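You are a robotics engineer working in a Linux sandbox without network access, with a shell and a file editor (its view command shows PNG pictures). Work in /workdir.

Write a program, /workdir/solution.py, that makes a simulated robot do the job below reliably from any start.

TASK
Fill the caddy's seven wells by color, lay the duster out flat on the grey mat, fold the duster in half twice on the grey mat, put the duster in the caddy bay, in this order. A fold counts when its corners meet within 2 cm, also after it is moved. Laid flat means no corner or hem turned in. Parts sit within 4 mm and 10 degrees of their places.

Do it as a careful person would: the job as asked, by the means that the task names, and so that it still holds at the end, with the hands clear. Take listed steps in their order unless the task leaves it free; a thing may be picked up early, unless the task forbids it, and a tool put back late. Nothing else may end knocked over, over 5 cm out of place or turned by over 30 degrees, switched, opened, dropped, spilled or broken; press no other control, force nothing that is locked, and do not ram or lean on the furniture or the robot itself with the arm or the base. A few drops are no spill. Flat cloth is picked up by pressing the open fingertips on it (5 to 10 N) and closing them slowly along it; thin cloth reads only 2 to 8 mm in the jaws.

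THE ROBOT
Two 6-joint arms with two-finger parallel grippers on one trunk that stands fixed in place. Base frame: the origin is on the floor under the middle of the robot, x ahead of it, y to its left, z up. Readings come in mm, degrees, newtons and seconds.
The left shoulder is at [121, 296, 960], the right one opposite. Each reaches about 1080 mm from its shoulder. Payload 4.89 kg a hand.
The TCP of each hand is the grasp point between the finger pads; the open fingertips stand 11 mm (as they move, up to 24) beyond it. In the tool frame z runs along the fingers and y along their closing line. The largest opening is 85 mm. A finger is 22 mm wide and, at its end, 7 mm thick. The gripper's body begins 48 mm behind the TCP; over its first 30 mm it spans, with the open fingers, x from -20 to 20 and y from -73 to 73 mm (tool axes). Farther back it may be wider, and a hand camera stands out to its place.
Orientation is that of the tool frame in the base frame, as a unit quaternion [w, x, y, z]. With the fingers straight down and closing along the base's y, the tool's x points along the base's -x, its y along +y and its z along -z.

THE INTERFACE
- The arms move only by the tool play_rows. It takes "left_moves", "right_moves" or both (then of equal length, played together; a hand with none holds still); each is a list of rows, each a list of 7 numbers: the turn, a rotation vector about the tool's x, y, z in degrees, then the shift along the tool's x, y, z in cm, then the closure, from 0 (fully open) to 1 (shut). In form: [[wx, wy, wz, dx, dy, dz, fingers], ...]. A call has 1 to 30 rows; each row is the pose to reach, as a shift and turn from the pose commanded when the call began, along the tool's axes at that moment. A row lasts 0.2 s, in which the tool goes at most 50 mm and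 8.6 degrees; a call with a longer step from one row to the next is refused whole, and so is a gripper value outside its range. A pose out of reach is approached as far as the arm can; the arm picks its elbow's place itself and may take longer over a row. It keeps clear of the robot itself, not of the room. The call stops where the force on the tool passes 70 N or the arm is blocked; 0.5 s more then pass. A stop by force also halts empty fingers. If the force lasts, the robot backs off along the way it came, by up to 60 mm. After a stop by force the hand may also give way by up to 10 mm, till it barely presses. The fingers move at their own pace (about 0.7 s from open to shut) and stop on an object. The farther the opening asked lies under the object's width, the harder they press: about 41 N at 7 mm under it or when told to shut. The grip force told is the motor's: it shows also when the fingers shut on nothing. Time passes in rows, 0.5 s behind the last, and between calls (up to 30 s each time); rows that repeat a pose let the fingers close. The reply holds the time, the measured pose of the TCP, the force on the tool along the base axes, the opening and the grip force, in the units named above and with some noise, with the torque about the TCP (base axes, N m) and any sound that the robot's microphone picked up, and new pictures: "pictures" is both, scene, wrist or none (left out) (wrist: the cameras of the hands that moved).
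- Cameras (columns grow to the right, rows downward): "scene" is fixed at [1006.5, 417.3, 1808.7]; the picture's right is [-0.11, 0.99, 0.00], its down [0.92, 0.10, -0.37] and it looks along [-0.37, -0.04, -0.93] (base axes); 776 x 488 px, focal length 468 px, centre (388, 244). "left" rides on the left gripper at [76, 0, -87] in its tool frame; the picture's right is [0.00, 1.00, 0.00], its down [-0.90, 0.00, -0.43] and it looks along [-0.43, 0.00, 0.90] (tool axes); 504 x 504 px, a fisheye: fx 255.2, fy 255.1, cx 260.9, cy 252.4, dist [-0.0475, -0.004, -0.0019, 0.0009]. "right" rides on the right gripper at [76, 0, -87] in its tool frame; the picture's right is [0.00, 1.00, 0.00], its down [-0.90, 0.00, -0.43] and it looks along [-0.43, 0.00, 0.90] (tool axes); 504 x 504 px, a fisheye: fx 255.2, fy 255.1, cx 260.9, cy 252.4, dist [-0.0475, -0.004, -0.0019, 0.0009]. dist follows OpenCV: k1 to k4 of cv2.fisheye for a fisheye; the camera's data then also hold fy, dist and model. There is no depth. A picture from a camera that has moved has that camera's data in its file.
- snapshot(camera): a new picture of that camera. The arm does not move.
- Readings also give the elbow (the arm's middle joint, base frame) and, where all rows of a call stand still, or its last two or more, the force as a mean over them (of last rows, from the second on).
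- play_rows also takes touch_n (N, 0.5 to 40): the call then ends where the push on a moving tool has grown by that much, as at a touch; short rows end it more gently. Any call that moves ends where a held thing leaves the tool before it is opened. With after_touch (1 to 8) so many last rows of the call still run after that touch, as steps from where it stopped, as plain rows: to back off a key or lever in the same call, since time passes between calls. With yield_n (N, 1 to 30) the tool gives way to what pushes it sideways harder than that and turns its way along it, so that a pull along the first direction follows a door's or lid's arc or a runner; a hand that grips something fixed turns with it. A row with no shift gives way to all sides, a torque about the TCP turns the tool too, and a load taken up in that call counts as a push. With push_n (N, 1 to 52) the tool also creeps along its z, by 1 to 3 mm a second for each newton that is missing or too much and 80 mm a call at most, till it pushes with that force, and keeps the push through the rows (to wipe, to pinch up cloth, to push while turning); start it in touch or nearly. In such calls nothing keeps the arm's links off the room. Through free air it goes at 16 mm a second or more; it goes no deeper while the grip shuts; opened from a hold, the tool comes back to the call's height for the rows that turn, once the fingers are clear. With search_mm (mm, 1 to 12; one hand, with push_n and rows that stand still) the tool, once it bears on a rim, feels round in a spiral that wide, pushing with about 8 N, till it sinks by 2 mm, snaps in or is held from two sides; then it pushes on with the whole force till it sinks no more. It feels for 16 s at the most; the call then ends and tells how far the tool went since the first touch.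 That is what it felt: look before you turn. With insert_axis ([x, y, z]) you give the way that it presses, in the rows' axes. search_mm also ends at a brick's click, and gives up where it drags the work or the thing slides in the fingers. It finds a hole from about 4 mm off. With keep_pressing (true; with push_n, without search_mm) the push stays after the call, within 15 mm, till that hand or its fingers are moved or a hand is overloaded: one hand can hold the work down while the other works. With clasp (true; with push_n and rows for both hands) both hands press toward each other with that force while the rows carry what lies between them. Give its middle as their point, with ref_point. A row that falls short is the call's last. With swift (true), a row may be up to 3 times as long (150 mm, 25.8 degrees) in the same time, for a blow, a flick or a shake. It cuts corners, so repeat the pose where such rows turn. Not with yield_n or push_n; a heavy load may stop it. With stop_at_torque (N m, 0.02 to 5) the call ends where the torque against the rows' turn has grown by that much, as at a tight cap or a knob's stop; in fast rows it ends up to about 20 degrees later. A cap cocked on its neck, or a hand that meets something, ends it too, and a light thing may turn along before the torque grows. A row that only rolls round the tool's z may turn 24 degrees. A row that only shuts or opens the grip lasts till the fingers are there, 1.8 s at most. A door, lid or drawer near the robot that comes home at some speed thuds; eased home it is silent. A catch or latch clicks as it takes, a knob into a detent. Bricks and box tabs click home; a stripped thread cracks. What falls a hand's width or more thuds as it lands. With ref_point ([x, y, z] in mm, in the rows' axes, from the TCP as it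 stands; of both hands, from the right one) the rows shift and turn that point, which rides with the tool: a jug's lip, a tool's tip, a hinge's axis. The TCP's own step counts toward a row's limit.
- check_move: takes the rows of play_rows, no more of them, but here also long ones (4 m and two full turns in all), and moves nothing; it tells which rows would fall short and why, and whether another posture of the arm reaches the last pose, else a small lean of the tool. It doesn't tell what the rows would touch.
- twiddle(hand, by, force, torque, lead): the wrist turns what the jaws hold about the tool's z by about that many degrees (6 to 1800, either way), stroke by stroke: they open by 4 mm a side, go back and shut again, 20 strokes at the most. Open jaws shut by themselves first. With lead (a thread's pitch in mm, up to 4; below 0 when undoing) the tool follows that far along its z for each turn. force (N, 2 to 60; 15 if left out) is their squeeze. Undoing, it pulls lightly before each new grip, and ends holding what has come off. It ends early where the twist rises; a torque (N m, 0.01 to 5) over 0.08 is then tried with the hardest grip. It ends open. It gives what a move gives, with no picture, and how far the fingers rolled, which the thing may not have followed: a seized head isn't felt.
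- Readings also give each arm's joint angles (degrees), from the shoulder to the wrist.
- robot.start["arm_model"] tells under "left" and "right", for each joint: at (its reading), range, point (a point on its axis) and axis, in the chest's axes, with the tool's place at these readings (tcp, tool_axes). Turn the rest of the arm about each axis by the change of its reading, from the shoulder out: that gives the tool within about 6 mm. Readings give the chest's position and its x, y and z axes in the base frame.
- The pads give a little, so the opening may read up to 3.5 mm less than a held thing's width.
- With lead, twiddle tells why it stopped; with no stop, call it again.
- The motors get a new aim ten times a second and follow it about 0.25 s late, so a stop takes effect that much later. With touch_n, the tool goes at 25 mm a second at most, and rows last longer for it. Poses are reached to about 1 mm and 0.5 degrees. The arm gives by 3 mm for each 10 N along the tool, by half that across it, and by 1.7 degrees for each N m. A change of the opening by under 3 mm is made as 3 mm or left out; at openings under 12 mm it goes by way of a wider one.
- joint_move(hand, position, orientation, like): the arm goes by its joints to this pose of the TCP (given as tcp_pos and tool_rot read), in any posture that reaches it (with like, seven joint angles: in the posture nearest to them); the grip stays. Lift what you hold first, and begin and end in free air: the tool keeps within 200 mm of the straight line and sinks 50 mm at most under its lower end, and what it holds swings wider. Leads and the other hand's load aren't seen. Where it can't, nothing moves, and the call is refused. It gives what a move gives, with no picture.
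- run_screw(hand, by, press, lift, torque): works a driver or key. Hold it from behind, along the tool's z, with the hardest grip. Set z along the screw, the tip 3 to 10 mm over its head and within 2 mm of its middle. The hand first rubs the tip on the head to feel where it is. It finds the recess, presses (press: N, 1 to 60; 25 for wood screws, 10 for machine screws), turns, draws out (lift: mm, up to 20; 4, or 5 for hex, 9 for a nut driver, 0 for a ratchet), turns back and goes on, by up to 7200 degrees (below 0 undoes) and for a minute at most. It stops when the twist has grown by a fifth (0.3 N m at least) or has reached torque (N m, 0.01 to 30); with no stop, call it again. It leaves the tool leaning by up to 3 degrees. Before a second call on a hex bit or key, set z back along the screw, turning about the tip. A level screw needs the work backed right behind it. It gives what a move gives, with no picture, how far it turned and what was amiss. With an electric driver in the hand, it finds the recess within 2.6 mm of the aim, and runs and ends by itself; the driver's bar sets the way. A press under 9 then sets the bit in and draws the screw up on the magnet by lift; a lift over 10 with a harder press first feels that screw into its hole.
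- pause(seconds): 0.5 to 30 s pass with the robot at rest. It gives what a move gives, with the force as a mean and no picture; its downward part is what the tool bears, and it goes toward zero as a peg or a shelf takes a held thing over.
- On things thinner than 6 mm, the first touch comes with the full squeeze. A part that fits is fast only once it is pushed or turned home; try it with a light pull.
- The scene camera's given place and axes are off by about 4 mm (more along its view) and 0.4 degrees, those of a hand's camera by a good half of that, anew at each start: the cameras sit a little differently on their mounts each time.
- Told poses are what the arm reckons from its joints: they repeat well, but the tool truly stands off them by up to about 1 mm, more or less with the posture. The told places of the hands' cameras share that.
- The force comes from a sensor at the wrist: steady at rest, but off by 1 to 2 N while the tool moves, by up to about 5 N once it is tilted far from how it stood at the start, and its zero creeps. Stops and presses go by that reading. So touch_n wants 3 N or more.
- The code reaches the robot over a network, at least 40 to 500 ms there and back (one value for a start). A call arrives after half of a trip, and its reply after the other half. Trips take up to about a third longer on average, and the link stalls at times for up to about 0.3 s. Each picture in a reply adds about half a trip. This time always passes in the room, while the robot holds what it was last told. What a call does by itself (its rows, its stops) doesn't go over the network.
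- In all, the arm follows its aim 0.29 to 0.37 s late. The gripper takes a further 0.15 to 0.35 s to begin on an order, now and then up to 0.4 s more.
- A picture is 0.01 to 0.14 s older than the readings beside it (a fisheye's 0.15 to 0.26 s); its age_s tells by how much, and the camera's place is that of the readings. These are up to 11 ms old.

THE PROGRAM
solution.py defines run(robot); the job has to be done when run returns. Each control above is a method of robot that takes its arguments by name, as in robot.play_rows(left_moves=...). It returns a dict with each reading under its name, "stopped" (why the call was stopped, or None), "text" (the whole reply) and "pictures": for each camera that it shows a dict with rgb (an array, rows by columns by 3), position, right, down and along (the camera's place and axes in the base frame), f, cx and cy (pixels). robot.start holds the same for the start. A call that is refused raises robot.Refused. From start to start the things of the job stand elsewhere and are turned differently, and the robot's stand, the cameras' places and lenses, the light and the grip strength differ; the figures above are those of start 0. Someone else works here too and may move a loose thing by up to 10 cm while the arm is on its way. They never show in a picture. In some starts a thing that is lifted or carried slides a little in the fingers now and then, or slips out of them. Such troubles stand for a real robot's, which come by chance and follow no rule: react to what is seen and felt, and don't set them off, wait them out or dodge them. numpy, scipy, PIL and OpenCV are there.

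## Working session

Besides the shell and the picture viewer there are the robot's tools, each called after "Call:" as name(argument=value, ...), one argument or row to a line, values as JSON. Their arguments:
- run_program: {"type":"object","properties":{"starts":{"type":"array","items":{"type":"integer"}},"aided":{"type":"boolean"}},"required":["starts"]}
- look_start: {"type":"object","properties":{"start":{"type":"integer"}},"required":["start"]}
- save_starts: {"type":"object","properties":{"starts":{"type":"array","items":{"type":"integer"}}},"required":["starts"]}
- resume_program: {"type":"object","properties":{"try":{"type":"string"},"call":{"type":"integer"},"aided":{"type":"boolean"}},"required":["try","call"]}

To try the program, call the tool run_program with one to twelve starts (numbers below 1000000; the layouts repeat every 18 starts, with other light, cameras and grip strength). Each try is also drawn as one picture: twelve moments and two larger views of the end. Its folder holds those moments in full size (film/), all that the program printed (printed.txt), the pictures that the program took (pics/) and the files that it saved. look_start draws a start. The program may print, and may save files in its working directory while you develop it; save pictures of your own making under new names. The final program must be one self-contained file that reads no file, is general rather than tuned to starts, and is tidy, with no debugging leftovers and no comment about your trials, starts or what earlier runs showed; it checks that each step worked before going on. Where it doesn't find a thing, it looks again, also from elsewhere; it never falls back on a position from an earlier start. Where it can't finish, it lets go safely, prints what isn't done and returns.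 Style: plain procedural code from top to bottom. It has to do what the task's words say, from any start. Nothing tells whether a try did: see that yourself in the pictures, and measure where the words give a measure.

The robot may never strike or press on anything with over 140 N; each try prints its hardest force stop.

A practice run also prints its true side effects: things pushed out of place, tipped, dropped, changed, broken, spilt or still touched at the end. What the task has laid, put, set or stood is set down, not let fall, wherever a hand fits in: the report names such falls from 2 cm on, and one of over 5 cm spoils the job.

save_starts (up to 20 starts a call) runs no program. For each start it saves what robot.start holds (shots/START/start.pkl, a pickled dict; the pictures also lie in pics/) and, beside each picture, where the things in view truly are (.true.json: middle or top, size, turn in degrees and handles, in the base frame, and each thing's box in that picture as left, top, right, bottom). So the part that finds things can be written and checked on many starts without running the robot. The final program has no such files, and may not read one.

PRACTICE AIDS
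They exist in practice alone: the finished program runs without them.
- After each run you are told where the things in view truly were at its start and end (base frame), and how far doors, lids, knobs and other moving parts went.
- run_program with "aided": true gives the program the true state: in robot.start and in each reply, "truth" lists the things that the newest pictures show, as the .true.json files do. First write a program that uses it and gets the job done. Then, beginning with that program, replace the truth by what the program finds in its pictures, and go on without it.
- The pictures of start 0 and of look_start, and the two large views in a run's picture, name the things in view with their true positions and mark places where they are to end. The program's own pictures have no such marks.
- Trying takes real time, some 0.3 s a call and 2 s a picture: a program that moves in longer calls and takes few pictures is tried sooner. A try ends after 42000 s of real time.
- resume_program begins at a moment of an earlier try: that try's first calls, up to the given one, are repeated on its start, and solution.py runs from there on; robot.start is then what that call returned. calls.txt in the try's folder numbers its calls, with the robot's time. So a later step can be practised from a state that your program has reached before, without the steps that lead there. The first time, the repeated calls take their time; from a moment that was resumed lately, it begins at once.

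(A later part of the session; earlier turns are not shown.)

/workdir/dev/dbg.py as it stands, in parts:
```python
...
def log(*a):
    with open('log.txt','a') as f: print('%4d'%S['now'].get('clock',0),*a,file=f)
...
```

```bash
cd /workdir/dev; sed -n 380,721p cloth.py
```

```text
    hand, bay = S['lead'], on_caddy(BAY)
    stops = (bay, 6.0), (bay, 60.0), (bay - [60.0, 0.0], 300.0), ((160.0, -60.0), 300.0), ((-20.0, -60.0), 110.0), ((-120.0, -60.0), 20.0)
    tracks = plan_ways({hand: [(at(xy, MAT_TOP + z), 0.0) for xy, z in stops]})
    log('# lift', bool(tracks)) #DBG
    if tracks and hover(tracks, 60.0):
        press({hand: (bay, reaching(hand, *tracks[hand][0])[1])}, 60.0, floor=WELL_FLOOR + 4.0)
        if gather([hand]):
            follow(tracks, 1)
        let_go([hand], 45.0)


def lay_frame():
    """The bearing from the left hand to the right at which both reach well, and the place for the flat duster."""
    return (-80.0, np.array([14.0, -30.0])) if S['oblique'] else (0.0, np.array([0.0, -42.0]))


def plan_lay(grips, side, span, reach, height):
    """Tracks that hang the duster between the hands, stretch it to `span` and lay it down on the mat to one side,
    with the hands ending `reach` beyond the mat's middle; and the way that it is drawn."""
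    yaw, centre = lay_frame()
    ahead = heading(yaw + 90.0 * side)
    end = centre + reach * ahead
    route = swung(grips, height, end - (height - 20.0) * ahead, yaw)
    stops = (height - 20.0, height), (height - 45.0, height - 50.0), (80.0, 80.0), (10.0, 25.0), (0.0, 12.0)
    route += [(end - back * ahead, z, route[-1][2], span) for back, z in stops]
    return all(room_to_pinch(xy) for xy, _ in grips.values()) and plan_ways(bar_ways(grips, route)), ahead


def hang_and_lay(tracks, held, opening):
    """Pinches two corners, hangs the duster taut between them and lays it down; tells whether it is still held."""
    if not (pinch_corners(tracks, held, opening) and follow(tracks, 1, 6)):
        return False
    together(({hand: reaching(hand, *track[6])[:2] for hand, track in tracks.items()}, 8), touch_n=6.0)
    log('  taut', dist(fingertips('left'), fingertips('right')).round(), width('left'), width('right')) #DBG
    return has_cloth(HANDS) and follow(tracks, 7)


def open_out(ring):
    """Opens a bunched duster. Hung from any point, its lowest one is a corner; hung from that, the opposite corner is lowest.
    Stretched between those two, it falls into a triangle, whose short sides are hems."""
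    ahead, toward = heading(-15.0), heading(-15.0) / 100.0
    for _ in range(3):
        drag_by_corner(tip_grips(ring, toward), np.array([255.0, -130.0]), ahead, [(360.0, 250.0), (380.0, 425.0), (365.0, 370.0)])
        ring, toward = survey(), -ahead / 10.0
        log('# rope', round(np.ptp(ring @ ahead))) #DBG
        if np.ptp(ring @ ahead) > 335.0:
            break
    for ends in itertools.product(tip_grips(ring, -ahead / 10.0)[:4], tip_grips(ring, ahead / 10.0)[:4]):
        held, grips = ({hand: end[k] for hand, end in zip(HANDS, ends)} for k in (0, 1))
        tracks, _ = plan_lay(grips, -1, 375.0, 85.0, 240.0)
        if tracks:
            log('# stretch') #DBG
            hang_and_lay(tracks, held, 45.0)
            let_go(HANDS, 45.0)
            break
    ring = survey()
    lay_by_hem(ring, likely_corners(ring))


def lay_hem_down(tracks, ahead):
    """Lets the held hem go, tips it forward and irons it out at both corners."""
    ends, S['ironed'] = {hand: fingertips(hand)[:2] for hand in HANDS}, ahead
    together(({hand: (pose(hand)[0] + at(18.0 * ahead, -5.0), None, 40.0) for hand in HANDS}, 5),
             (shifted(HANDS, at(28.0 * ahead, -5.0)), 3), (shifted(HANDS, at(28.0 * ahead, 35.0)), 2))
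    rotation = {hand: reaching(hand, at(ends[hand] + 20.0 * ahead, MAT_TOP), tracks[hand][-1][1])[1] for hand in HANDS}
    for back in (55.0, 25.0):
        iron({hand: (ends[hand] - back * ahead, ahead, rotation[hand]) for hand in HANDS})
    rise_clear(HANDS)
    for hand in HANDS:
        park(hand, 35.0 * (S['oblique'] and hand == 'left'))


def hem_flaw(ring, a, b):
    """How unlike one whole hem the outline is between two corners. A short one must have a notch, where a pleat ends."""
    chord, hem = ring[b[1]] - ring[a[1]], stretch(ring, a[1], b[1])
    slack, aside = SIDE - np.linalg.norm(chord), cross(hem - hem[0], unit(chord))
    hull = cv2.convexHull(np.float32([*hem, hem.mean(0) + 200.0 * heading(bearing(chord) + 90.0)]))
    notch = max(cv2.pointPolygonTest(hull, tuple(point), True) for point in hem[::3])
    return a[0] + b[0] + max(slack / np.interp(notch, [4.0, 9.0], [20.0, 100.0]), -slack / 4.0 - 2.0) + aside.max() / 20.0 + 9.0 * (slack > 175.0)


def hem_grip(corner, along, other):
    """Place and closing direction of a pinch across the hem that leaves a corner by `along`; at a narrow corner it is farther along."""
    inward = heading(bearing(along) + 90.0 * np.sign(cross(along, other)))
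    narrow = np.clip((other @ along - 0.35) / 0.35, 0.0, 1.0)
    return corner + (16.0 + 30.0 * narrow) * along + (30.0 - 9.0 * narrow) * inward, bearing(inward)


def lay_by_hem(ring, corners):
    """Hangs the duster from the two likeliest ends of a hem and lays it on the mat; False if no such hem is in reach.
    Where it can be, it is flipped: drawn over itself, so that the held hem comes to lie on top and can be ironed out."""
    hems = [(hem_flaw(ring, a, b), a, b) for a, b in itertools.permutations(corners, 2)]
    choices = [(flaw + 2.5 * (not flipped), a, b, flipped) for flaw, a, b in hems if flaw < 14.0 for flipped in (True, False)]
    for _, a, b, flipped in sorted(choices, key=lambda choice: choice[0]):
        order = 1 if (ring[b[1]] - ring[a[1]]) @ heading(lay_frame()[0]) > 0.0 else -1
        ends = dict(zip(HANDS, [(ring[a[1]], a[2], a[3]), (ring[b[1]], b[3], b[2])][::order]))
        tracks, ahead = plan_lay({hand: hem_grip(*end) for hand, end in ends.items()}, order if flipped else -order, SIDE - 36.0, SIDE / 2 - 55.0, 290.0)
        if tracks:
            log('lay', round(_, 1), ring[a[1]].round(), ring[b[1]].round(), ahead.round(), flipped) #DBG
            if hang_and_lay(tracks, {hand: (corner, unit(along + other)) for hand, (corner, along, other) in ends.items()}, 40.0) and flipped:
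                lay_hem_down(tracks, ahead)
            else:
                let_go(HANDS, 45.0)
            return True
    return False


def on_mat(ring):
    return bool((abs(ring) < MAT_HALF + 3.0).all())


def corner_lack(ring):
    """The corners that an outline's sides make, and how far it stays from each."""
    quad = four_corners(ring)
    return quad, np.array([dist(ring, corner).min() for corner in quad])


def lies_flat(ring, slack):
    if share(ring) < 0.88:
        return False
    quad, lack = corner_lack(ring)
    sides = side_lengths(ring)
    dent = max(cv2.pointPolygonTest(np.float32(quad), tuple(point), True) for point in ring[::5])
    log('flat?', round(share(ring), 3), sides.round(), np.round(lack, 1), round(dent, 1)) #DBG
    return share(ring) > 0.985 - slack / 250.0 and max(SIDE - 5.0 - sides.min(), lack.max(), dent) < slack and on_mat(ring)


def lay_flat():
    """Drags, hangs and irons the duster till it lies flat on the mat; tells its outline. Each pinch leaves a mark in the cloth,
    which is allowed for. The longer it gets no flatter, the more freely the corners are chosen."""
    chance, widest, stalls, slack = np.random.default_rng(int(S['now']['clock'])), 0.0, 0, 10.0
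    S['ironed'] = np.zeros(2)
    for _ in range(V.get('tries', 14)):
        ring = survey()
        if lies_flat(ring, slack):
            ring = measured(ring, MAT_TOP + 2.0)
            if share(ring) > 0.88 and plan_fold(crease_line(ring)):
                return ring
            ring = survey()
        slack = min(slack + 2.5 * (share(ring) > 0.92), 20.0)
        stalls = 0 if share(ring) > widest + 0.03 else stalls + 1
        widest = max(widest, share(ring))
        corners = [(flaw + min(stalls, 2) * chance.random(), *rest) for flaw, *rest in likely_corners(ring)]
        if cv2.pointPolygonTest(np.float32(ring), tuple(on_caddy(BAY)), True) > 20.0:
            lift_from_bay()
        elif ring[:, 0].mean() > MAT_HALF[0]:
            drag_onto_mat(ring)
        elif share(ring) < (0.7 if stalls % 4 == 3 else 0.42) or not lay_by_hem(ring, corners):
            open_out(ring)
            widest = 0.0
    raise Trouble('the duster does not lie flat')


# ---------------------------------------------------------------- the first fold

def midline(ring, yaw):
    """The middles of the two opposite sides of an outline that lie along `yaw`, in that order."""
    quad = four_corners(ring)
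    middles = (quad + np.roll(quad, -1, 0)) / 2
    k = np.argmin(middles @ heading(yaw))
    return middles[k], middles[k - 2]


def measured(ring, z):
    """The duster's outline after a close look along its midline; where that doesn't agree with `ring`, as it now lies."""
    near, far = midline(ring, 90.0)
    close = duster_outline(view_over((near + far) / 2, bearing(far - near), 1100.0), z)
    if close is not None: log('close', round(share(close), 3), side_lengths(close).round(1), four_corners(close).round().astype(int).tolist()) #DBG
    return close if close is not None and abs(share(close) - share(ring)) < 0.08 else survey()


def crease_line(ring):
    """The ends of the cloth's own midline. Ironing leaves a low ridge, so the ironed half looks narrower than it is."""
    near, far = midline(ring, 90.0)
    across = heading(bearing(far - near) - 90.0)
    slack = SIDE - 1.0 - 2.0 * np.mean([dist(end, (near + far) / 2) for end in midline(ring, bearing(across))])
    return np.array([near, far]) + np.clip(slack / 2, 0.0, 5.0) * round(S['ironed'] @ across) * across


def plan_fold(line):
    """Tracks that lift the duster by this line, trail its halves to the right and lay it down with one end over the bench's edge."""
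    along, end = unit(line[1] - line[0]), np.array([188.0 if S['oblique'] else 110.0, EDGE - OVERHANG + dist(*line) / 2])
    for inside, far in itertools.product((25.0, 40.0, 55.0), sorted(HANDS, key=lambda hand: hand != S['lead'])):
        grips = {hand: (line[1] - inside * along if hand == far else line[0] + inside * along, bearing(along) + 90.0) for hand in HANDS}
        route = swung(grips, 165.0, end - [215.0, 0.0], -90.0 if far == 'left' else 90.0)
        route += [(end - [back, 0.0], z, *route[-1][2:]) for back, z in ((210.0, 124.0), (105.0, 93.0), (20.0, 22.0), (0.0, 12.0))]
        tracks = plan_ways(bar_ways(grips, route))
        if tracks:
            log('  plan', inside, far) #DBG
            return tracks
    return None


def fold_once(ring):
    """Doubles the flat duster by hanging it from its midline."""
    line = crease_line(ring)
    log('fold 1', *line, 'mid', *midline(ring, 90.0), 'ironed', S['ironed'].round(1)); dbg_cloth('flat') #DBG
    tracks = plan_fold(line)
    for hand in HANDS:
        park(hand)
    if hover(tracks, 43.0):
        press({hand: (track[0][0], reaching(hand, *track[0])[1]) for hand, track in tracks.items()}, 43.0)
        if gather(HANDS):
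            follow(tracks, 1)
        let_go(HANDS)


def lies_folded(ring, long_side, slack):
    """Whether an outline is that of the duster folded with its layers on one another: a layer that is off sticks out."""
    if abs(share(ring) * 2.0 * SIDE / long_side - 1.0) > 0.2:
        return False
    quad, lack = corner_lack(ring)
    excess = np.sort(side_lengths(ring)) - [SIDE / 2, SIDE / 2, long_side, long_side]
    dent = max(abs(cv2.pointPolygonTest(np.float32(quad), tuple(point), True)) for point in ring[::5])
    log('folded?', round(share(ring), 3), excess.round(1), lack.round(1), round(dent, 1)) #DBG
    return max(excess.max() - 4.0, -excess.min() - 8.0, lack.max(), dent + 2.0) < slack


# ---------------------------------------------------------------- the second fold

def face_rot(hand, tilt=45.0):
    """Fingers slanting down toward the bench, one above the other; wrist and camera keep away from the other hand."""
    return turn([1.0, 0.0, 0.0], tilt) @ tool_rot(0.0 if hand == 'left' else 180.0, 7.0)


def jaw_pose(tip, R, opening=0.0):
    """TCP, rotation and opening with the end of the lower finger's pad at `tip`."""
    return np.asarray(tip, float) + opening / 2 * np.sign(R[1, 1]) * R[:, 1] - finger_length(opening) * R[:, 2], R, opening


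def face_leg(xs, ys, z, tilt):
    """A leg that brings the shut fingertips of both hands to these places, slanting as much more as the reach asks for."""
    stops = {}
    for hand, x, y in zip(HANDS, xs, np.broadcast_to(ys, 2)):
        slants = [jaw_pose([x, y, MAT_TOP + z], face_rot(hand, slant)) for slant in np.arange(tilt, 61.0, 3.0)]
        stops[hand] = next((stop for stop in slants if margin(hand, *stop[:2]) > 6.0), slants[-1])
    return stops, 1


def edge_poses(xs, out, z, opening):
    """Poses with the lower fingertips at these places along the bench's edge, so far out from it and so high over it."""
    return {hand: jaw_pose([x, EDGE - out, TABLE + z], face_rot(hand), opening) for hand, x in zip(HANDS, xs)}


def take_overhang(xs):
    """Brings a finger of each hand up under the cloth that juts over the bench's edge and closes the other one on it."""
    stop = lambda *place: edge_poses(xs, *place)
    together((stop(40.0, -36.0, 85.0), 2), (stop(3.5, -36.0, 85.0), 4), ({}, 1))
    together((stop(3.5, -14.0, 85.0), 3), (stop(3.5, 5.0, 85.0), 3), ({}, 1), *[(stop(3.5, 5.0, w), 1) for w in np.linspace(76.0, 0.0, 10)], ({}, 3))
    log('  faces', [width(hand) for hand in HANDS]) #DBG
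    return has_cloth(HANDS)


def slip_out():
    """Lifts the upper fingers off the cloth and draws the lower ones out from under it."""
    held = {hand: (fingertips(hand), pose(hand)[1]) for hand in HANDS}
    stop = lambda back, up: {hand: jaw_pose(tip + [0.0, -back, up], R, 16.0) for hand, (tip, R) in held.items()}
    together((stop(0.0, 0.0), 3), ({}, 2), (stop(24.0, 3.0), 5), (stop(50.0, 80.0), 2))


def trailing_corner(hand, x):
    """The near corner, on this hand's side, of the cloth that trails from the hands."""
    pic, outward = snap(hand), heading(180.0 if hand == 'left' else 0.0)
    end = hem_at(pic, np.array([x, -193.0]), heading(-90.0), 45.0)
    side = hem_at(pic, end + 15.0 * outward + [0.0, 18.0], outward, 35.0)
    return np.array([side[0], hem_at(pic, np.array([side[0], end[1]]) - 14.0 * outward, heading(-90.0), 15.0)[1]])


def fold_again(ring):
    """Takes the doubled duster by its jutting end, wipes it over the bench's edge onto the mat and brings that end back onto the other."""
    band = ring[abs(ring[:, 1] - EDGE - 8.0) < 8.0]
    if len(band) < 20 or abs(np.ptp(band[:, 0]) - SIDE / 2) > 25.0:
        return
    sides = np.array([band[:, 0].min(), band[:, 0].max()])
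    xs = sides + [16.0, -16.0]
    overhangs = 1.25 * (EDGE - np.array([ring[abs(ring[:, 0] - x) < 10.0, 1].min() for x in xs]))
    log('# over', overhangs.round()) #DBG
    park(S['lead'])
    if not (abs(overhangs - 17.0).max() < 12.0 and arrive(edge_poses(xs, 40.0, 70.0, 85.0))):
        return
    if take_overhang(xs):
        dbg_cloth('gripped', 'left') #DBG
        aside = min(0.0, MAT_HALF[0] - 18.0 - sides[1])
        way = [(EDGE - 30.0, 290.0, 15.0), (EDGE - 42.0, 290.0, 15.0), (EDGE - 38.0, 170.0, 15.0), (EDGE - 38.0, 170.0, 15.0), (-180.0, 100.0, 15.0), (-50.0, 100.0, 21.0), (32.0, 108.0, 27.0)]
        together(face_leg(xs, EDGE - 5.0, 40.0, 45.0), *[face_leg(xs + aside, *stop) for stop in way], ({}, 2), speed=140.0)
        together(face_leg(xs + aside, -108.0, 80.0, 15.0), ({}, 3), speed=100.0)
        corners = np.array([trailing_corner(hand, x) for hand, x in zip(HANDS, xs + aside)])
        log('  trailing', corners.round(1).tolist()); dbg_cloth('back') #DBG
        xs, ys = xs + np.mean(corners[:, 0] - sides), corners[:, 1] + overhangs + 2.0 - V['bias']
        together(face_leg(xs, ys + 15.0, 25.0, 40.0), face_leg(xs, ys, 11.0, 45.0), ({}, 2), speed=80.0)
        dbg_cloth('laid', 'left') #DBG
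    slip_out()


# ---------------------------------------------------------------- stowing


def scoop(hand, pin, outward, R):
    """Holds the folded duster down with one fingertip while the other, sliding on the mat, turns the fold up against it."""
    def stop(opening, z):
        Q = turn(np.cross(UP, at(outward, 0.0)), np.degrees(4.0 / (max(opening, 12.0) + 7.0))) @ R
        return tip_pose(at(pin, z), Q, opening) + opening / 2 * np.sign(Q[:2, 1] @ outward) * Q[:, 1], Q, opening

    span, push = PIN + 17.0, 17.0
    travel(hand, *stop(span, MAT_TOP + 70.0))
    move(hand, stop(span, MAT_TOP + 26.0), (*stop(span, MAT_TOP + 9.0), 3))
    move(hand, (None, None, None, 8), push_n=push)
    z = pose(hand)[0][2] - stop(span, 0.0)[0][2]
    log('  pressed', round(z - MAT_TOP, 1), force(hand).round(1)) #DBG
    move(hand, *[stop(opening, z) for opening in np.arange(span - 3.5, 11.0, -3.5)], stop(0.0, z), (None, None, None, 4), push_n=push)
    log('  scooped', width(hand), force(hand).round(1), S['now']['stopped'] or '') #DBG
    move(hand, (pose(hand)[0] + 9.0 * UP, None, None, 2), (None, None, None, 2))
    dbg_cloth('scooped', hand) #DBG
    return 1.5 < width(hand) < 14.0


def stow(ring):
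    """Takes the folded duster by the middle of its last fold and draws it over the wall into the bay."""
    hand, (loose, fold) = S['lead'], midline(ring, 90.0)
    closing, yaw = bearing(fold - loose), (S['caddy'][1] + 45.0) % 90.0 - 45.0
    outward = heading(closing)
    pin = fold - PIN * outward
    lift = (0.0, 0.0), (-5.0, 45.0), (20.0, 120.0), (50.0, 165.0)
    lay = (-300.0, 160.0), (-170.0, 96.0), (-10.0, 96.0), (46.0, 50.0), (58.0, 22.0), (56.0, 12.0)
    way = [(at(pin - back * outward, MAT_TOP + z), closing) for back, z in lift]
    way += [(at(on_caddy(BAY) + step * heading(yaw), WELL_FLOOR + z), yaw) for step, z in lay]
    tracks = plan_ways({hand: way}) if room_to_pinch(fold) else None
    log('stow', bool(tracks)); dbg_cloth('packet') #DBG
    if tracks:
        if scoop(hand, pin, outward, reaching(hand, *tracks[hand][0])[1]):
            follow(tracks, 1, 4, speed=100.0)
            dbg_cloth('hanging', hand) #DBG
            follow(tracks, 4, speed=100.0)
            dbg_cloth('down', hand) #DBG
        let_go([hand], 24.0)


def in_bay():
    """The duster's outline if it lies inside the bay, else None."""
    ring = duster_outline(view_over(on_caddy(BAY), 90.0, 965.0), WELL_FLOOR + 6.0)
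    if ring is not None: log('# bay', side_lengths(ring).round(), ((ring - on_caddy(BAY)) @ axes(S['caddy'][1]).T).min(0), ((ring - on_caddy(BAY)) @ axes(S['caddy'][1]).T).max(0)) #DBG
    return ring if ring is not None and abs((ring - on_caddy(BAY)) @ axes(S['caddy'][1]).T).max() < BAY_HALF + 10.0 else None
```

```bash
cd /workdir/dev; cat main.py dbg.py e16.py; grep -n "^def " parts.py
```

```text
# ---------------------------------------------------------------- the job

def find_bench():
    """Sets the bench's frame on the mat, finds the caddy roughly and chooses the hands."""
    centre, yaw, _ = find_mat(placed(S['robot'].start['pictures']['scene']))
    S.update(origin=at(centre, 0.0), bench=turn(UP, -yaw))
    S['caddy'] = find_caddy(placed(S['robot'].start['pictures']['scene']), (0.0, 50.0), (750.0, 330.0))[1:]
    S['oblique'] = dist(shoulder('right'), (0.0, 0.0)) > 1000.0
    S['lead'] = 'left' if S['oblique'] else 'right'


def true_bench(hand):
    """Moves the bench's frame to where the hand's camera sees the mat, and the scene camera's place along with it."""
    centre, _, fitting = fit_mat(without_hand(look_from(hand, np.array([0.0, -40.0]), 1100.0, 0.0)), np.zeros(2), 0.0)
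    log('true_bench', centre, round(_, 2), round(fitting, 2)) #DBG
    if fitting > 0.35:
        scene = placed(S['robot'].start['pictures']['scene'])
        S['lens_shift']['scene'] = np.array([scene[k] for k in ('right', 'down', 'along')]) @ at(centre, 0.0)
        S.update(origin=S['origin'] + at(centre, 0.0) @ S['bench'], caddy=(S['caddy'][0] - centre, S['caddy'][1]))


def put_duster_away(hand):
    """Lays the duster flat, folds it twice and stows it; where a step doesn't come out right, begins again."""
    for slack in (14.0, 16.0, 18.0, 18.0, 18.0)[:V.get('rounds', 3)]:
        fold_once(lay_flat())
        ring = survey()
        if not (lies_folded(ring, SIDE, slack - 1.0) and on_mat(ring)):
            if abs(share(ring) - 0.52) < 0.08:
                lay_by_hem(ring, [corner for corner in likely_corners(ring) if ring[corner[1], 1] > ring[:, 1].mean()])
            continue
        fold_again(ring)
        ring = survey()
        for _ in range(3):
            if not lies_folded(ring, SIDE / 2, slack + 1.0):
                break
            sight_caddy(hand)
            stow(ring)
            ring = in_bay()
            dbg_cloth('stowed') #DBG
            if ring is not None and lies_folded(ring, SIDE / 2, slack + 4.0):
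                return
            ring = survey()
    raise Trouble('the duster is not folded and in the bay')


def run(robot):
    begin(robot)
    try:
        find_bench()
        hand = min(HANDS, key=lambda h: dist(shoulder(h), S['caddy'][0]))
        park('left' if hand == 'right' else 'right')
        fill_wells(hand)
        log('WELLS'); dbg_parts() #DBG
        true_bench(hand)
        put_duster_away(hand)
    except Trouble as trouble:
        print('Not done:', trouble)
        log('TROUBLE', trouble) #DBG
    log('END', time.time() - T0) #DBG


import time
T0=time.time()
def log(*a):
    with open('log.txt','a') as f: print('%4d'%S['now'].get('clock',0),*a,file=f)
def tr(name):
    return [x for x in S['now'].get('truth') or [] if x['name'] in name]
def dbg_part(xy,R):
    T=[to_bench(x['centre'])[:2] for x in tr(('paint pot','wax stick'))]
    if T:
        d=xy-min(T,key=lambda t:dist(t,xy)); log('  seen-true along,left',(axes(bearing(R[:,2]))@d).round(1))
def dbg_parts():
    if 'truth' not in S['now']: return
    S['now'].update(truth=S['robot'].snapshot(camera='scene').get('truth'))
    log('  parts',[(int(x['size'][0]),to_bench(x['centre']).round().astype(int).tolist(),x['tilt']) for x in tr(('paint pot','wax stick'))])
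DROP=set()
def dbg_drop(hand,k):
    if k not in DROP: return False
    DROP.discard(k); p,R=pose(hand)
    move(hand,(p,turn(at(heading(bearing(R[:,2])+30+S['now']['clock']*37%120),0),-34 if k<3 else -20)@R)); move(hand,(None,None,width(hand)+8,1),(None,None,None,4)); move(hand,(p,R,0.0)); return True
np.set_printoptions(precision=2,suppress=True,linewidth=170,legacy='1.25')
def dbg_cloth(tag,cam=None):
    if 'truth' not in S['now']: return
    if cam: note(S['robot'].snapshot(camera=cam))
    d=tr(('duster',))
    if not d: return log(tag,'unseen')
    d=d[0]; C=np.array([to_bench(c) for c in d['own_corners']]); C[:,2]-=722
    G=np.linalg.norm(C[:,None]-C,axis=2); pairs=min(max(G[0,1],G[2,3]),max(G[0,3],G[1,2]))
    log('TRUE',tag,' '.join('(%d,%d,%d)'%tuple(c.round()) for c in C),'top',d['top_z']-722,'open',d['lies_open'],'pairs %d all %d'%(pairs,G.max()),'w',width('left'),width('right'))
MATS=[{'top': [582.0, 547.0, 722.0], 'yaw': -45.0}, {'top': [798.0, 25.0, 722.0], 'yaw': -90.0}, {'top': [582.0, 547.0, 722.0], 'yaw': -45.0}, {'top': [798.0, 25.0, 722.0], 'yaw': -90.0}, {'top': [582.0, 547.0, 722.0], 'yaw': -45.0}, {'top': [582.0, 547.0, 722.0], 'yaw': -45.0}, {'top': [798.0, -25.0, 722.0], 'yaw': -90.0}, {'top': [798.0, -25.0, 722.0], 'yaw': -90.0}, {'top': [582.0, 547.0, 722.0], 'yaw': -45.0}, {'top': [798.0, -125.0, 722.0], 'yaw': -90.0}, {'top': [798.0, 25.0, 722.0], 'yaw': -90.0}, {'top': [582.0, 547.0, 722.0], 'yaw': -45.0}, {'top': [798.0, -25.0, 722.0], 'yaw': -90.0}, {'top': [582.0, 547.0, 722.0], 'yaw': -45.0}, {'top': [798.0, -25.0, 722.0], 'yaw': -90.0}, {'top': [798.0, -25.0, 722.0], 'yaw': -90.0}, {'top': [798.0, 25.0, 722.0], 'yaw': -90.0}, {'top': [582.0, 547.0, 722.0], 'yaw': -45.0}]
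def dbg_begin(robot,start=None):
    begin(robot)
    for h in HANDS: S['opening'][h]=width(h) if width(h)>8 else 0.0
    m=MATS[start%18] if start is not None else [x for x in note(robot.snapshot(camera='scene'))['truth'] if x['name']=='grey mat'][0]
    S['origin']=at(m['top'],0); S['bench']=turn(UP,-m['yaw'])
    S['oblique']=dist(shoulder('right'),(0,0))>1000.
    S['lead']='left' if S['oblique'] else 'right'
    S['caddy']=np.array([508.,42.]),0.
V={}
def dbg_diff(tag,cam):
    note(S['robot'].snapshot(camera=cam)); d=tr(('duster',))
    if not d: return log(tag,'unseen')
    C=np.array([to_bench(c) for c in d[0]['own_corners']])
    log(tag,'span01 %d span32 %d'%(dist(C[0],C[1]),dist(C[3],C[2])),(C[3]-C[0]).round(),(C[2]-C[1]).round(),'w',width('left'),width('right'))

def run(robot):
    dbg_begin(robot)
    V.update(tries=6,bias=[9.,14.,19.][int(robot.start['pictures']['scene']['rgb'].sum())%3])
    log('WELLS'); log('# bias',V['bias'])
    try:
        fold_once(lay_flat())
        ring=survey()
        if abs(share(ring)-.5)>.08: raise Trouble('nostrip')
        ring=measured(ring,MAT_TOP+3.)
        lies_folded(ring,SIDE,13.)
        fold_again(ring)
        ring=survey()
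        if share(ring)>.33: raise Trouble('nopacket')
        ring=measured(ring,MAT_TOP+6.)
        lies_folded(ring,SIDE/2,13.)
        stow(ring)
        ring=in_bay(); dbg_cloth('stowed')
        if ring is not None: lies_folded(ring,SIDE/2,13.)
    except Trouble as t: log('TROUBLE',t)
    log('END',time.time()-T0)
16:def on_caddy(spot):
21:def over_caddy(places, spare=0.0):
27:def near_wells(spare):
32:def find_caddy(pic, centre, half):
41:def sight_caddy(hand):
55:def read_caddy(hand):
80:def label_gap(tones, k):
84:def matches(tones, k, allowance):
91:def top_tones(pic, xy, z, radius):
95:def unfilled_wells(hand):
103:def outline(pic, centre, axis, radius):
118:def outline_fit(pic, spots, z, axis, radius):
127:def find_parts(pic, centre, half, radius, lying, before=None):
150:def place_parts(pic, spot, wanted, before, duds):
165:def see_part(pic, k, xy):
183:def holding_pose(xy, top, R):
188:def finger_room(xy, yaw, half_width, others):
197:def grip_cost(free, gap):
201:def plan_carry(hand, k, xy, others, tilts=(35.0, 27.0, 43.0), sides=(True, False)):
220:def holds(hand, size):
224:def set_down(hand, p, R, opening):
232:def pick_part(hand, radius, xy, R):
244:def sight_well(hand, k, yaw, R):
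258:def seat_part(hand, radius, well, yaw, R):
277:def lying_pose(xy, level, R, opening):
283:def grip_lying(hand, xy, R, size, spare):
295:def lid_end(pic, xy, yaw):
307:def plan_lying_grip(hand, radius, xy, yaw, others):
326:def stand_up(hand, k, xy, yaw, top_end, others):
362:def carry_to_well(hand, k, xy, R, well_yaw, tilt):
382:def fill_wells(hand):
```

```bash
cd /workdir/dev; cat st.py; ls ../runs | tail -30; for s in 139 144 147; do echo == $s; grep -v "^ *[0-9]* *corner\|gathered" ../runs/136_start$s/log.txt | cut -c1-220 | tail -32; done
```

```text
# st.py RUN [starts]: one line per start
import sys,glob,re,numpy as np
run=sys.argv[1]
fs=sorted(glob.glob('/workdir/runs/%s_start*/log.txt'%run),key=lambda f:int(re.search(r'start(\d+)',f)[1]))
for f in fs:
    s=re.search(r'start(\d+)',f)[1]
    if len(sys.argv)>2 and s not in sys.argv[2:]: continue
    L=open(f).read().split('WELLS')[-1].split('\n'); out=[]
    for l in L:
        w=l.split()
        if len(w)<2: continue
        if w[1]=='TRUE' and w[2] in('survey','stowed','packet') and 'open' in l:
            o=float(re.search(r'open ([\d.]+)',l)[1]); p,a=re.search(r'pairs (\d+) all (\d+)',l).groups()
            t='%s%d'%({'survey':'','stowed':'B','packet':'P'}[w[2]],round(o*100))+('/a'+a if int(a)<80 else '/p'+p if int(p)<70 and o<.6 else '')
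            if not out or out[-1]!=t: out.append(t)
        elif w[1]=='drag': out.append('d')
        elif w[1]=='lay': out.append('L'+w[2]+('' if w[-1]=='True' else 'n'))
        elif w[1]=='flat?':
            v=re.findall(r'\[([^\]]*)\]',l); out[-1]+='(%d)'%max(map(float,v[1].split()))
        elif w[1]=='fold': out.append('F')
        elif w[1]=='overhang': out.append('R%d'%float(w[2]))
        elif w[1]=='taken': out.append('t'+'|'.join(x for x in w[-2:] if float(x)<20))
        elif w[1]=='scooped': out.append('s'+w[2])
        elif w[1] in('LOST','TROUBLE','SHORT'): out.append(w[1])
        elif w[1].startswith('#'): out.append(' '.join(w[1:]))
    print(s,'D' if int(s)%18 in(0,2,4,5,8,11,13,17) else 'H',' '.join(out)[:int(__import__('os').environ.get('W',330))])
118_start129
119_start133
120_start129
121_start133
122_start129
123_start133
124_start133
125_start133
126_start133
127_start129
128_start134
129_start133
130_start129
131_start134
132_start129
133_start134
134_start129
135_start134
136_start138
136_start139
136_start140
136_start141
136_start142
136_start143
136_start144
136_start145
136_start146
136_start147
136_start148
136_start149
== 139
  89   ironed [([3.0, -0.0, 5.0], 85.5), ([3.0, -1.0, 5.0], 86.8)] 
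  91 SHORT stopped in row 4 (right hand): the held thing left the tool; the comma []
 101   ironed [([0.0, -2.0, 4.0], 85.1), ([3.0, -1.0, 5.0], 86.1)] 
 115 TRUE survey (177,-156,8) (-117,-200,5) (-163,80,8) (127,138,1) top 12.0 open 0.98 pairs 296 all 416 w 84.8 85.1
 115 flat? 0.984 [301. 302. 288. 291.] [6.5 6.3 2.  1.6] 4.2
 123 close 0.987 [292.4 300.8 300.4 289.6] [[-112, -200], [176, -153], [130, 145], [-165, 84]]
 123   plan 25.0 left
 123 fold 1 [  31.75 -176.51] [-17.82 114.46] mid [  32.06 -176.46] [-17.5  114.52] ironed [-1.  -0.2]
 123 TRUE flat (177,-156,8) (-117,-200,5) (-163,80,8) (127,138,1) top 12.0 open 0.98 pairs 296 all 416 w 0.0 85.1
 123   plan 25.0 left
 173 TRUE survey (103,-274,-29) (64,-280,-7) (61,13,12) (61,-1,2) top 21.0 open 0.5 pairs 45 all 293 w 30.0 30.0
 181 close 0.481 [290.1 152.8 293.4 141.2] [[204, -273], [202, 17], [49, 17], [63, -276]]
 181 folded? 0.481 [-7.8  3.8 -7.9 -4.6] [1.3 0.9 5.8 5.4] 4.5
 181 # over [19. 21.]
 203   faces [1.7, 2.3]
 203 TRUE gripped (105,-295,-5) (68,-279,19) (62,9,12) (61,-1,2) top 22.0 open 0.49 pairs 47 all 307 w 1.7 2.3
 215   trailing [[64.6, -163.0], [204.5, -170.5]]
 215 TRUE back (136,-148,45) (47,-114,100) (70,-176,1) (112,-185,1) top 100.0 open 0.29 pairs 110 all 137 w 1.7 2.3
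 218 TRUE laid (144,-175,2) (72,-175,27) (70,-176,1) (112,-185,1) top 31.0 open 0.28 pairs 33 all 75 w 1.7 2.3
 230 TRUE survey (144,-175,2) (78,-187,5) (70,-176,1) (112,-185,1) top 21.0 open 0.28 pairs 33 all 73 w 15.5 15.5
 238 close 0.269 [155.3 161.5 149.6 159.6] [[230, -181], [215, -26], [54, -32], [71, -181]]
 238 folded? 0.269 [ 0.6  6.3 10.6 12.5] [21.7  4.8  3.9  5.2] 16.9
 238 stow True
 238 TRUE packet (144,-175,2) (78,-187,5) (70,-176,1) (112,-185,1) top 21.0 open 0.28 pairs 33 all 73 w 0.0 15.5
 252   pressed 3.0 [-4.9  1.1 16.2]
 256   scooped 2.6 [-1.2  8.6 15.4] 
 257 TRUE scooped (144,-182,2) (79,-195,4) (71,-181,1) (115,-194,1) top 21.0 open 0.27 pairs 31 all 72 w 2.6 15.5
 260 TRUE hanging (121,-103,32) (76,-113,29) (78,-69,36) (100,-93,29) top 178.0 open 0.08 pairs 45 all 54 w 2.3 15.5
 268 TRUE down (443,-62,6) (446,-32,12) (451,-27,5) (445,-60,5) top 31.0 open 0.26 pairs 9 all 35 w 2.3 15.5
 279 # bay [165. 154. 173. 164.] [-85.98 -83.99] [87.   93.95]
 279 TRUE stowed (443,-62,5) (445,-31,12) (451,-27,5) (445,-60,5) top 30.0 open 0.27 pairs 9 all 35 w 0.0 15.5
 279 END 1062.8888862133026
== 144
 178   ironed [([4.0, 0.0, 5.0], 85.7), ([4.0, -0.0, 6.0], 86.0)] 
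 190   ironed [([3.0, -1.0, 7.0], 85.7), ([3.0, -2.0, 6.0], 85.7)] 
 206 TRUE survey (180,-157,3) (131,135,2) (-161,77,1) (-105,-205,13) top 13.0 open 1.0 pairs 296 all 413 w 85.3 85.3
 206 flat? 0.971 [296. 294. 292. 292.] [5.  3.3 3.3 0.9] 3.2
 214 close 0.966 [294.7 292.1 291.2 291.6] [[179, -157], [129, 133], [-159, 80], [-108, -207]]
 214   plan 25.0 left
 214 fold 1 [  32.73 -182.56] [-17.64 106.06] mid [  35.27 -182.11] [-15.1 106.5] ironed [-1.  -0.2]
 214 TRUE flat (180,-157,3) (131,135,2) (-161,77,1) (-105,-205,13) top 13.0 open 1.0 pairs 296 all 413 w 0.0 85.3
 214   plan 25.0 left
 266 TRUE survey (54,-272,-6) (59,22,3) (58,14,8) (75,-281,5) top 13.0 open 0.51 pairs 25 all 303 w 29.5 29.9
 275 close 0.479 [290.3 145.2 298.2 144.8] [[190, -273], [200, 17], [55, 20], [46, -278]]
 275 folded? 0.479 [-4.2 -3.8 -7.7  0.2] [ 1.2  1.5  1.9 13.8] 12.9
 275 # over [24. 18.]
 299   faces [2.5, 2.5]
 299 TRUE gripped (57,-274,13) (59,18,2) (59,5,6) (80,-278,22) top 22.0 open 0.51 pairs 24 all 297 w 2.5 2.5
 311   trailing [[45.0, -197.0], [191.0, -193.0]]
 311 TRUE back (43,-111,92) (47,-193,7) (45,-182,4) (66,-111,102) top 102.0 open 0.29 pairs 24 all 126 w 2.2 2.5
 314 TRUE laid (53,-200,21) (47,-194,5) (45,-182,2) (75,-205,30) top 30.0 open 0.26 pairs 24 all 46 w 2.2 2.5
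 328 TRUE survey (50,-207,1) (48,-194,3) (45,-182,2) (74,-217,15) top 24.0 open 0.27 pairs 29 all 47 w 15.8 15.5
 337 close 0.259 [151.  143.7 162.1 153.4] [[196, -208], [185, -58], [42, -57], [43, -219]]
 337 folded? 0.259 [-5.3  2.   4.4 13.1] [ 1.7  1.6  6.4 13.8] 11.1
 337 stow True
 337 TRUE packet (50,-207,1) (48,-194,3) (45,-182,2) (74,-217,15) top 24.0 open 0.27 pairs 29 all 47 w 0.0 15.5
 352   pressed 3.0 [-3.5  2.2 16.1]
 356   scooped 3.6 [ 0.1 10.5 16.5] 
 358 TRUE scooped (47,-211,7) (47,-199,3) (45,-185,1) (66,-215,11) top 31.0 open 0.23 pairs 19 all 38 w 3.2 15.5
 361 TRUE hanging (43,-153,41) (54,-124,45) (48,-113,52) (69,-177,45) top 186.0 open 0.09 pairs 35 all 67 w 2.9 15.5
 370 TRUE down (448,-33,8) (463,-26,12) (473,-23,8) (444,-52,18) top 41.0 open 0.25 pairs 21 all 42 w 2.9 15.5
 382 # bay [147. 156. 167. 153.] [-85.57 -80.95] [85.66 92.47]
 382 TRUE stowed (446,-33,8) (462,-26,12) (472,-23,8) (443,-52,18) top 30.0 open 0.27 pairs 21 all 42 w 0.0 15.5
 382 folded? 0.272 [-2.3  4.3  7.4 18.4] [ 2.1  0.9 17.5  1.9] 11.4
 382 END 1343.4013319015503
== 147
  93   ironed [([-1.0, 3.0, 4.0], 85.8), ([1.0, 3.0, 4.0], 85.8)] 
 105   ironed [([-1.0, 2.0, 4.0], 85.8), ([0.0, 3.0, 4.0], 85.8)] 
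 118 TRUE survey (161,79,5) (135,-205,1) (-140,-198,9) (-136,98,1) top 12.0 open 0.98 pairs 296 all 409 w 85.1 84.8
 118 flat? 0.959 [289. 299. 292. 288.] [6.2 1.5 7.1 2.7] 4.4
 125 close 0.946 [286.4 296.6 290.9 285. ] [[140, -205], [157, 81], [-139, 106], [-145, -185]]
 125   plan 25.0 right
 125 fold 1 [  -2.38 -195.24] [ 8.94 93.11] mid [  -2.38 -195.24] [ 8.94 93.11] ironed [ 0. -1.]
 125 TRUE flat (161,79,5) (135,-205,1) (-140,-198,9) (-136,98,1) top 12.0 open 0.98 pairs 296 all 409 w 85.1 0.0
 125   plan 25.0 right
 176 TRUE survey (-15,11,1) (5,-277,-6) (-18,-282,8) (-24,12,1) top 16.0 open 0.5 pairs 27 all 294 w 30.1 29.4
 184 close 0.476 [286.6 145.9 293.6 147.1] [[123, -271], [119, 16], [-27, 14], [-24, -279]]
 184 folded? 0.476 [ -3.1  -1.9 -11.4  -4.4] [1.1 0.5 5.1 4.6] 4.0
 184 # over [24. 18.]
 208   faces [2.9, 2.9]
 208 TRUE gripped (-16,9,1) (7,-269,9) (-14,-278,19) (-21,7,1) top 20.0 open 0.48 pairs 24 all 287 w 2.9 2.9
 220   trailing [[-7.2, -193.5], [148.0, -186.5]]
 220 TRUE back (0,-191,7) (7,-110,89) (-14,-113,101) (-2,-192,1) top 102.0 open 0.27 pairs 24 all 128 w 2.6 2.6
 223 TRUE laid (0,-192,4) (27,-183,17) (6,-191,26) (-2,-192,1) top 28.0 open 0.24 pairs 24 all 34 w 2.6 2.6
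 236 TRUE survey (0,-192,3) (25,-191,11) (4,-197,16) (-2,-192,2) top 18.0 open 0.26 pairs 22 all 28 w 16.0 16.3
 243 close 0.25 [151.2 151.4 151.2 145.7] [[143, -187], [138, -36], [-12, -51], [-2, -202]]
 243 folded? 0.25 [-3.3  2.2  2.2  2.4] [1.8 4.8 2.3 9.7] 7.9
 243 stow True
 243 TRUE packet (0,-192,3) (25,-191,11) (4,-197,16) (-2,-192,2) top 18.0 open 0.26 pairs 22 all 28 w 16.0 0.0
 251   pressed 2.6 [ 0.9  1.5 17.5]
 256   scooped 3.2 [ 0.5 12.  13.6] 
 257 TRUE scooped (0,-200,2) (24,-201,10) (2,-208,12) (-2,-194,1) top 23.0 open 0.24 pairs 23 all 28 w 16.0 2.9
 261 TRUE hanging (-3,-126,32) (17,-131,38) (-11,-137,36) (9,-88,33) top 179.0 open 0.07 pairs 39 all 53 w 16.0 2.9
 270 TRUE down (442,-39,6) (446,-55,15) (444,-32,20) (444,-40,5) top 35.0 open 0.24 pairs 18 all 23 w 16.0 2.9
 282 # bay [155. 155. 161. 154.] [-82.15 -76.  ] [80.   92.45]
 282 TRUE stowed (442,-39,6) (447,-55,15) (444,-32,20) (444,-40,5) top 23.0 open 0.27 pairs 19 all 23 w 16.0 0.0
 282 folded? 0.277 [ 5.5  6.   6.5 11.6] [ 2.9  1.6  0.8 10. ] 6.8
 282 END 1091.8894972801208
```

```bash
cd /workdir/dev; cat > t25.py <<'E'
import sys,glob,re,numpy as np
for run in sys.argv[1:]:
  for f in sorted(glob.glob('/workdir/runs/%s_start*/log.txt'%run)):
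    L=open(f).read().split('\n'); s=re.search(r'start(\d+)',f)[1]
    for i,l in enumerate(L):
        if ' TRUE flat' in l:
            F=np.array([list(map(int,x.split(','))) for x in re.findall(r'\(([^)]*)\)',l)])
            ir=[x for x in L[max(0,i-3):i] if 'ironed [' in x and 'fold 1' in x]
            nx=[x for x in L[i+1:i+12] if 'TRUE survey' in x]
            if not nx: continue
            C=np.array([list(map(int,x.split(','))) for x in re.findall(r'\(([^)]*)\)',nx[0])])
            if len(C)<4 or float(re.search(r'open ([\d.]+)',nx[0])[1])>.6: print(run,s,'fail'); continue
            o=np.argsort(C[:,1]); out=[]
            for pr in (o[:2],o[2:]):
                a,b=sorted(pr,key=lambda k:C[k,2])
                out.append('%s top-bot %s bz %d'%('L' if F[b,0]<F[a,0] else 'R',(C[b]-C[a]).tolist(),C[a,2]))
            print(run,s,'D' if int(s)%18 in(0,2,4,5,8,11,13,17) else 'H','near',out[0].ljust(34),'far',out[1].ljust(32),'y',C[o[0],1],C[o[1],1],ir[0].split('ironed')[-1] if ir else '')
E
ls ../runs | cut -d_ -f1 | sort -n | uniq -c | awk '$1>3{printf $2" "}'; echo; python3 t25.py 136 117 116 115 114 113 112 | head -70
```

```text
008 020 025 026 062 063 064 065 066 096 097 098 102 103 104 105 106 116 136 
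136 138 H near L top-bot [-3, -3, 16] bz -11      far L top-bot [-11, 2, 2] bz 3       y -274 -271  [0. 1.]
136 139 D near L top-bot [-39, -6, 22] bz -29     far L top-bot [0, 14, 10] bz 2       y -280 -274  [-1.  -0.2]
136 140 H near L top-bot [-1, -7, 18] bz -18      far L top-bot [-4, 4, 10] bz 1       y -281 -274  [ 0. -1.]
136 141 H near L top-bot [-8, -4, 26] bz -18      far L top-bot [-10, 1, 7] bz 4       y -278 -274  [0. 1.]
136 142 H near L top-bot [-6, 0, 9] bz -3         far R top-bot [3, 4, 0] bz 1         y -275 -275  [ 0. -1.]
136 144 D near L top-bot [21, -9, 11] bz -6       far L top-bot [-1, -8, 5] bz 3       y -281 -272  [-1.  -0.2]
136 145 H near L top-bot [2, 2, 33] bz -18        far L top-bot [-3, 7, 6] bz 2        y -272 -270  [ 0. -1.]
136 146 D near L top-bot [-8, -5, 16] bz -14      far L top-bot [-2, 2, 12] bz 2       y -277 -272  [-1.  -0.2]
136 147 H near L top-bot [-23, -5, 14] bz -6      far L top-bot [-9, 1, 0] bz 1        y -282 -277  [ 0. -1.]
136 148 D near L top-bot [-8, 5, 17] bz -12       far L top-bot [0, 8, 8] bz 1         y -279 -274  [-1.  -0.2]
116 126 D near L top-bot [-4, 1, 13] bz -6        far L top-bot [-2, 0, 5] bz 8        y -274 -273  [-1.  -0.2]
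116 129 H near L top-bot [-8, 0, 7] bz 0          far R top-bot [2, 2, 0] bz 1         y -275 -275  [ 0. -1.]
116 132 H near L top-bot [-10, -4, 12] bz -23     far L top-bot [-4, 3, 3] bz 5        y -279 -275  [0. 1.]
116 133 H near L top-bot [-6, 0, 8] bz -5         far R top-bot [9, 4, 2] bz 4         y -270 -270  [ 0. -1.]
116 134 D near L top-bot [-2, 0, 10] bz -4        far L top-bot [6, -4, 5] bz 2        y -269 -269  [-1.  -0.2]
116 135 fail
116 136 H near L top-bot [-3, -4, 13] bz -16      far L top-bot [-1, -6, 1] bz 1       y -280 -276  [ 0. -1.]
112 5 D near L top-bot [6, 2, 18] bz -3         far L top-bot [3, -2, 10] bz 1       y -274 -272 
```

```bash
cd /workdir/dev; for s in 138 140 141 142 145 146 148; do echo == $s; grep "bias\|TRUE \(laid\|packet\|stowed\|gripped\)\|folded?\|# bay" ../runs/136_start$s/log.txt | cut -c6-150 | sed 's/ open.*pairs/ pairs/; s/ w .*//'; done
```

```text
== 138
# bias 19.0
folded? 0.485 [-2.9  0.1 -7.  -5.7] [1.  1.1 3.1 5.2] 4.4
TRUE gripped (-15,19,6) (-6,20,3) (-16,-271,11) (-18,-273,13) top 15.0 pairs 9 all 293
TRUE laid (-17,-193,1) (-10,-194,4) (-12,-204,19) (-13,-206,22) top 23.0 pairs 7 all 25
folded? 0.256 [-2.5  3.   3.3  3.6] [0.9 3.3 2.4 3.8] 2.7
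TRUE packet (-17,-193,1) (-10,-195,1) (-12,-209,1) (-14,-209,1) top 21.0 pairs 7 all 16
# bay [149. 156. 168. 156.] [-76.86 -83.25] [88.99 81.95]
TRUE stowed (451,-41,5) (449,-43,5) (447,-36,5) (462,-32,7) top 27.0 pairs 14 all 17
folded? 0.274 [-0.2  7.1  7.3 19.1] [ 1.6  1.8 14.6  8.6] 9.9
== 140
# bias 19.0
folded? 0.46 [-11.4  -1.5 -13.2  -7.4] [0.8 0.5 0.7 7.7] 6.7
TRUE gripped (-25,9,10) (-18,8,1) (-12,-280,20) (-13,-279,20) top 20.0 pairs 11 all 289
TRUE laid (-34,-183,1) (-28,-178,6) (-22,-199,27) (-24,-198,27) top 27.0 pairs 9 all 32
folded? 0.249 [-2.  -1.6  1.3  1.5] [2.6 2.1 2.6 4.4] 3.2
TRUE packet (-34,-183,1) (-29,-178,5) (-27,-206,1) (-27,-205,10) top 15.0 pairs 9 all 28
# bay [152. 152. 153. 151.] [-75.99 -80.47] [80. 77.]
TRUE stowed (443,-40,5) (444,-47,6) (439,-40,8) (438,-44,14) top 18.0 pairs 7 all 11
folded? 0.261 [2.1 3.  3.3 3.5] [2.3 0.5 2.6 3.2] 2.8
== 141
# bias 19.0
folded? 0.481 [-4.7  0.3 -7.8 -5.6] [0.9 1.8 3.3 6.2] 6.3
TRUE gripped (-20,7,12) (-12,9,4) (-4,-279,19) (-15,-279,20) top 20.0 pairs 11 all 288
TRUE laid (-18,-194,1) (-12,-192,2) (-1,-208,26) (-12,-207,26) top 26.0 pairs 11 all 33
folded? 0.263 [3.  3.1 4.9 6.1] [2.  3.3 3.3 5.6] 4.7
TRUE packet (-18,-193,1) (-12,-192,2) (-3,-217,1) (-10,-218,12) top 14.0 pairs 13 all 28
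# bay [155. 160. 159. 154.] [-80. -80.] [81.37 81.8 ]
TRUE stowed (446,-34,5) (440,-40,5) (433,-43,5) (436,-39,15) top 19.0 pairs 11 all 15
folded? 0.277 [ 4.7  5.9  9.9 10.8] [0.7 1.  2.2 1.8] 2.6
== 142
# bias 14.0
folded? 0.488 [-1.5 -0.7 -4.3 -3.6] [2.1 1.3 6.3 3.4] 4.3
TRUE gripped (-19,15,1) (-11,-274,16) (-16,-276,18) (-23,9,1) top 18.0 pairs 7 all 291
TRUE laid (-12,-194,3) (-10,-198,22) (-14,-199,24) (-15,-191,2) top 24.0 pairs 4 all 23
folded? 0.254 [-2.5  0.5  2.3  3.7] [1.7 3.  2.6 2.1] 2.7
TRUE packet (-12,-193,2) (-11,-206,6) (-15,-205,11) (-15,-191,2) top 15.0 pairs 6 all 16
# bay [155. 158. 167. 154.] [-78.97 -85.43] [81.83 83.26]
TRUE stowed (436,-47,5) (434,-44,10) (439,-36,14) (441,-46,5) top 21.0 pairs 10 all 14
folded? 0.281 [ 5.2  5.6  9.2 17.6] [ 2.4  2.9  4.2 11.1] 8.8
== 145
# bias 14.0
folded? 0.482 [-2.8 -1.5 -6.3 -5.2] [ 0.4  1.   1.1 10.9] 6.3
TRUE gripped (-23,9,9) (-19,9,2) (-12,-278,20) (-4,-270,12) top 20.0 pairs 13 all 287
TRUE laid (-42,-181,1) (-35,-178,2) (-29,-191,27) (-22,-182,19) top 28.0 pairs 13 all 30
folded? 0.256 [0.9 0.9 1.2 5.1] [2.8 3.2 1.6 7.8] 6.5
TRUE packet (-42,-181,1) (-35,-178,2) (-34,-199,1) (-24,-187,12) top 15.0 pairs 19 all 21
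# bay [156. 156. 157. 155.] [-77.   -80.69] [83.   81.62]
TRUE stowed (450,-38,5) (450,-44,6) (444,-40,6) (456,-51,17) top 19.0 pairs 18 all 19
folded? 0.274 [5.7 6.7 7.1 7.8] [2.5 1.5 8.5 2.9] 5.0
== 146
# bias 19.0
folded? 0.485 [-5.5  1.6 -5.4 -4.6] [0.7 0.9 2.5 4.6] 4.1
TRUE gripped (71,-277,17) (65,-279,20) (57,10,13) (59,11,2) top 20.0 pairs 11 all 290
TRUE laid (52,-194,24) (45,-195,26) (34,-182,1) (39,-182,2) top 27.0 pairs 6 all 31
folded? 0.261 [3.  3.3 3.4 5. ] [0.7 2.7 1.9 8.7] 7.3
TRUE packet (48,-204,1) (43,-204,8) (34,-182,1) (39,-182,2) top 15.0 pairs 8 all 25
# bay [156. 159. 157. 153.] [-83.88 -81.69] [78.61 81.21]
TRUE stowed (431,-47,5) (433,-44,13) (443,-38,5) (437,-42,5) top 19.0 pairs 8 all 15
folded? 0.276 [ 3.9  7.5  8.2 10.5] [0.5 0.3 5.9 0.6] 4.8
== 148
# bias 9.0
folded? 0.476 [-7.7  1.  -8.8 -3.8] [1.  2.7 4.1 5.4] 5.0
TRUE gripped (71,-279,18) (64,-276,17) (54,13,9) (57,11,1) top 19.0 pairs 8 all 291
TRUE laid (66,-196,26) (60,-193,24) (50,-187,1) (54,-187,2) top 26.0 pairs 6 all 30
folded? 0.251 [-2.4 -1.1  2.6  4. ] [ 0.3  2.7  0.5 11. ] 7.7
TRUE packet (64,-204,1) (59,-199,6) (50,-187,1) (54,-187,2) top 15.0 pairs 9 all 22
# bay [149. 154. 158. 151.] [-75.99 -81.99] [86.  80.8]
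TRUE stowed (448,-37,5) (450,-38,10) (459,-33,5) (449,-37,5) top 19.0 pairs 10 all 12
folded? 0.262 [-0.4  1.7  5.   8.9] [2.  0.4 9.5 1.1] 8.1
```

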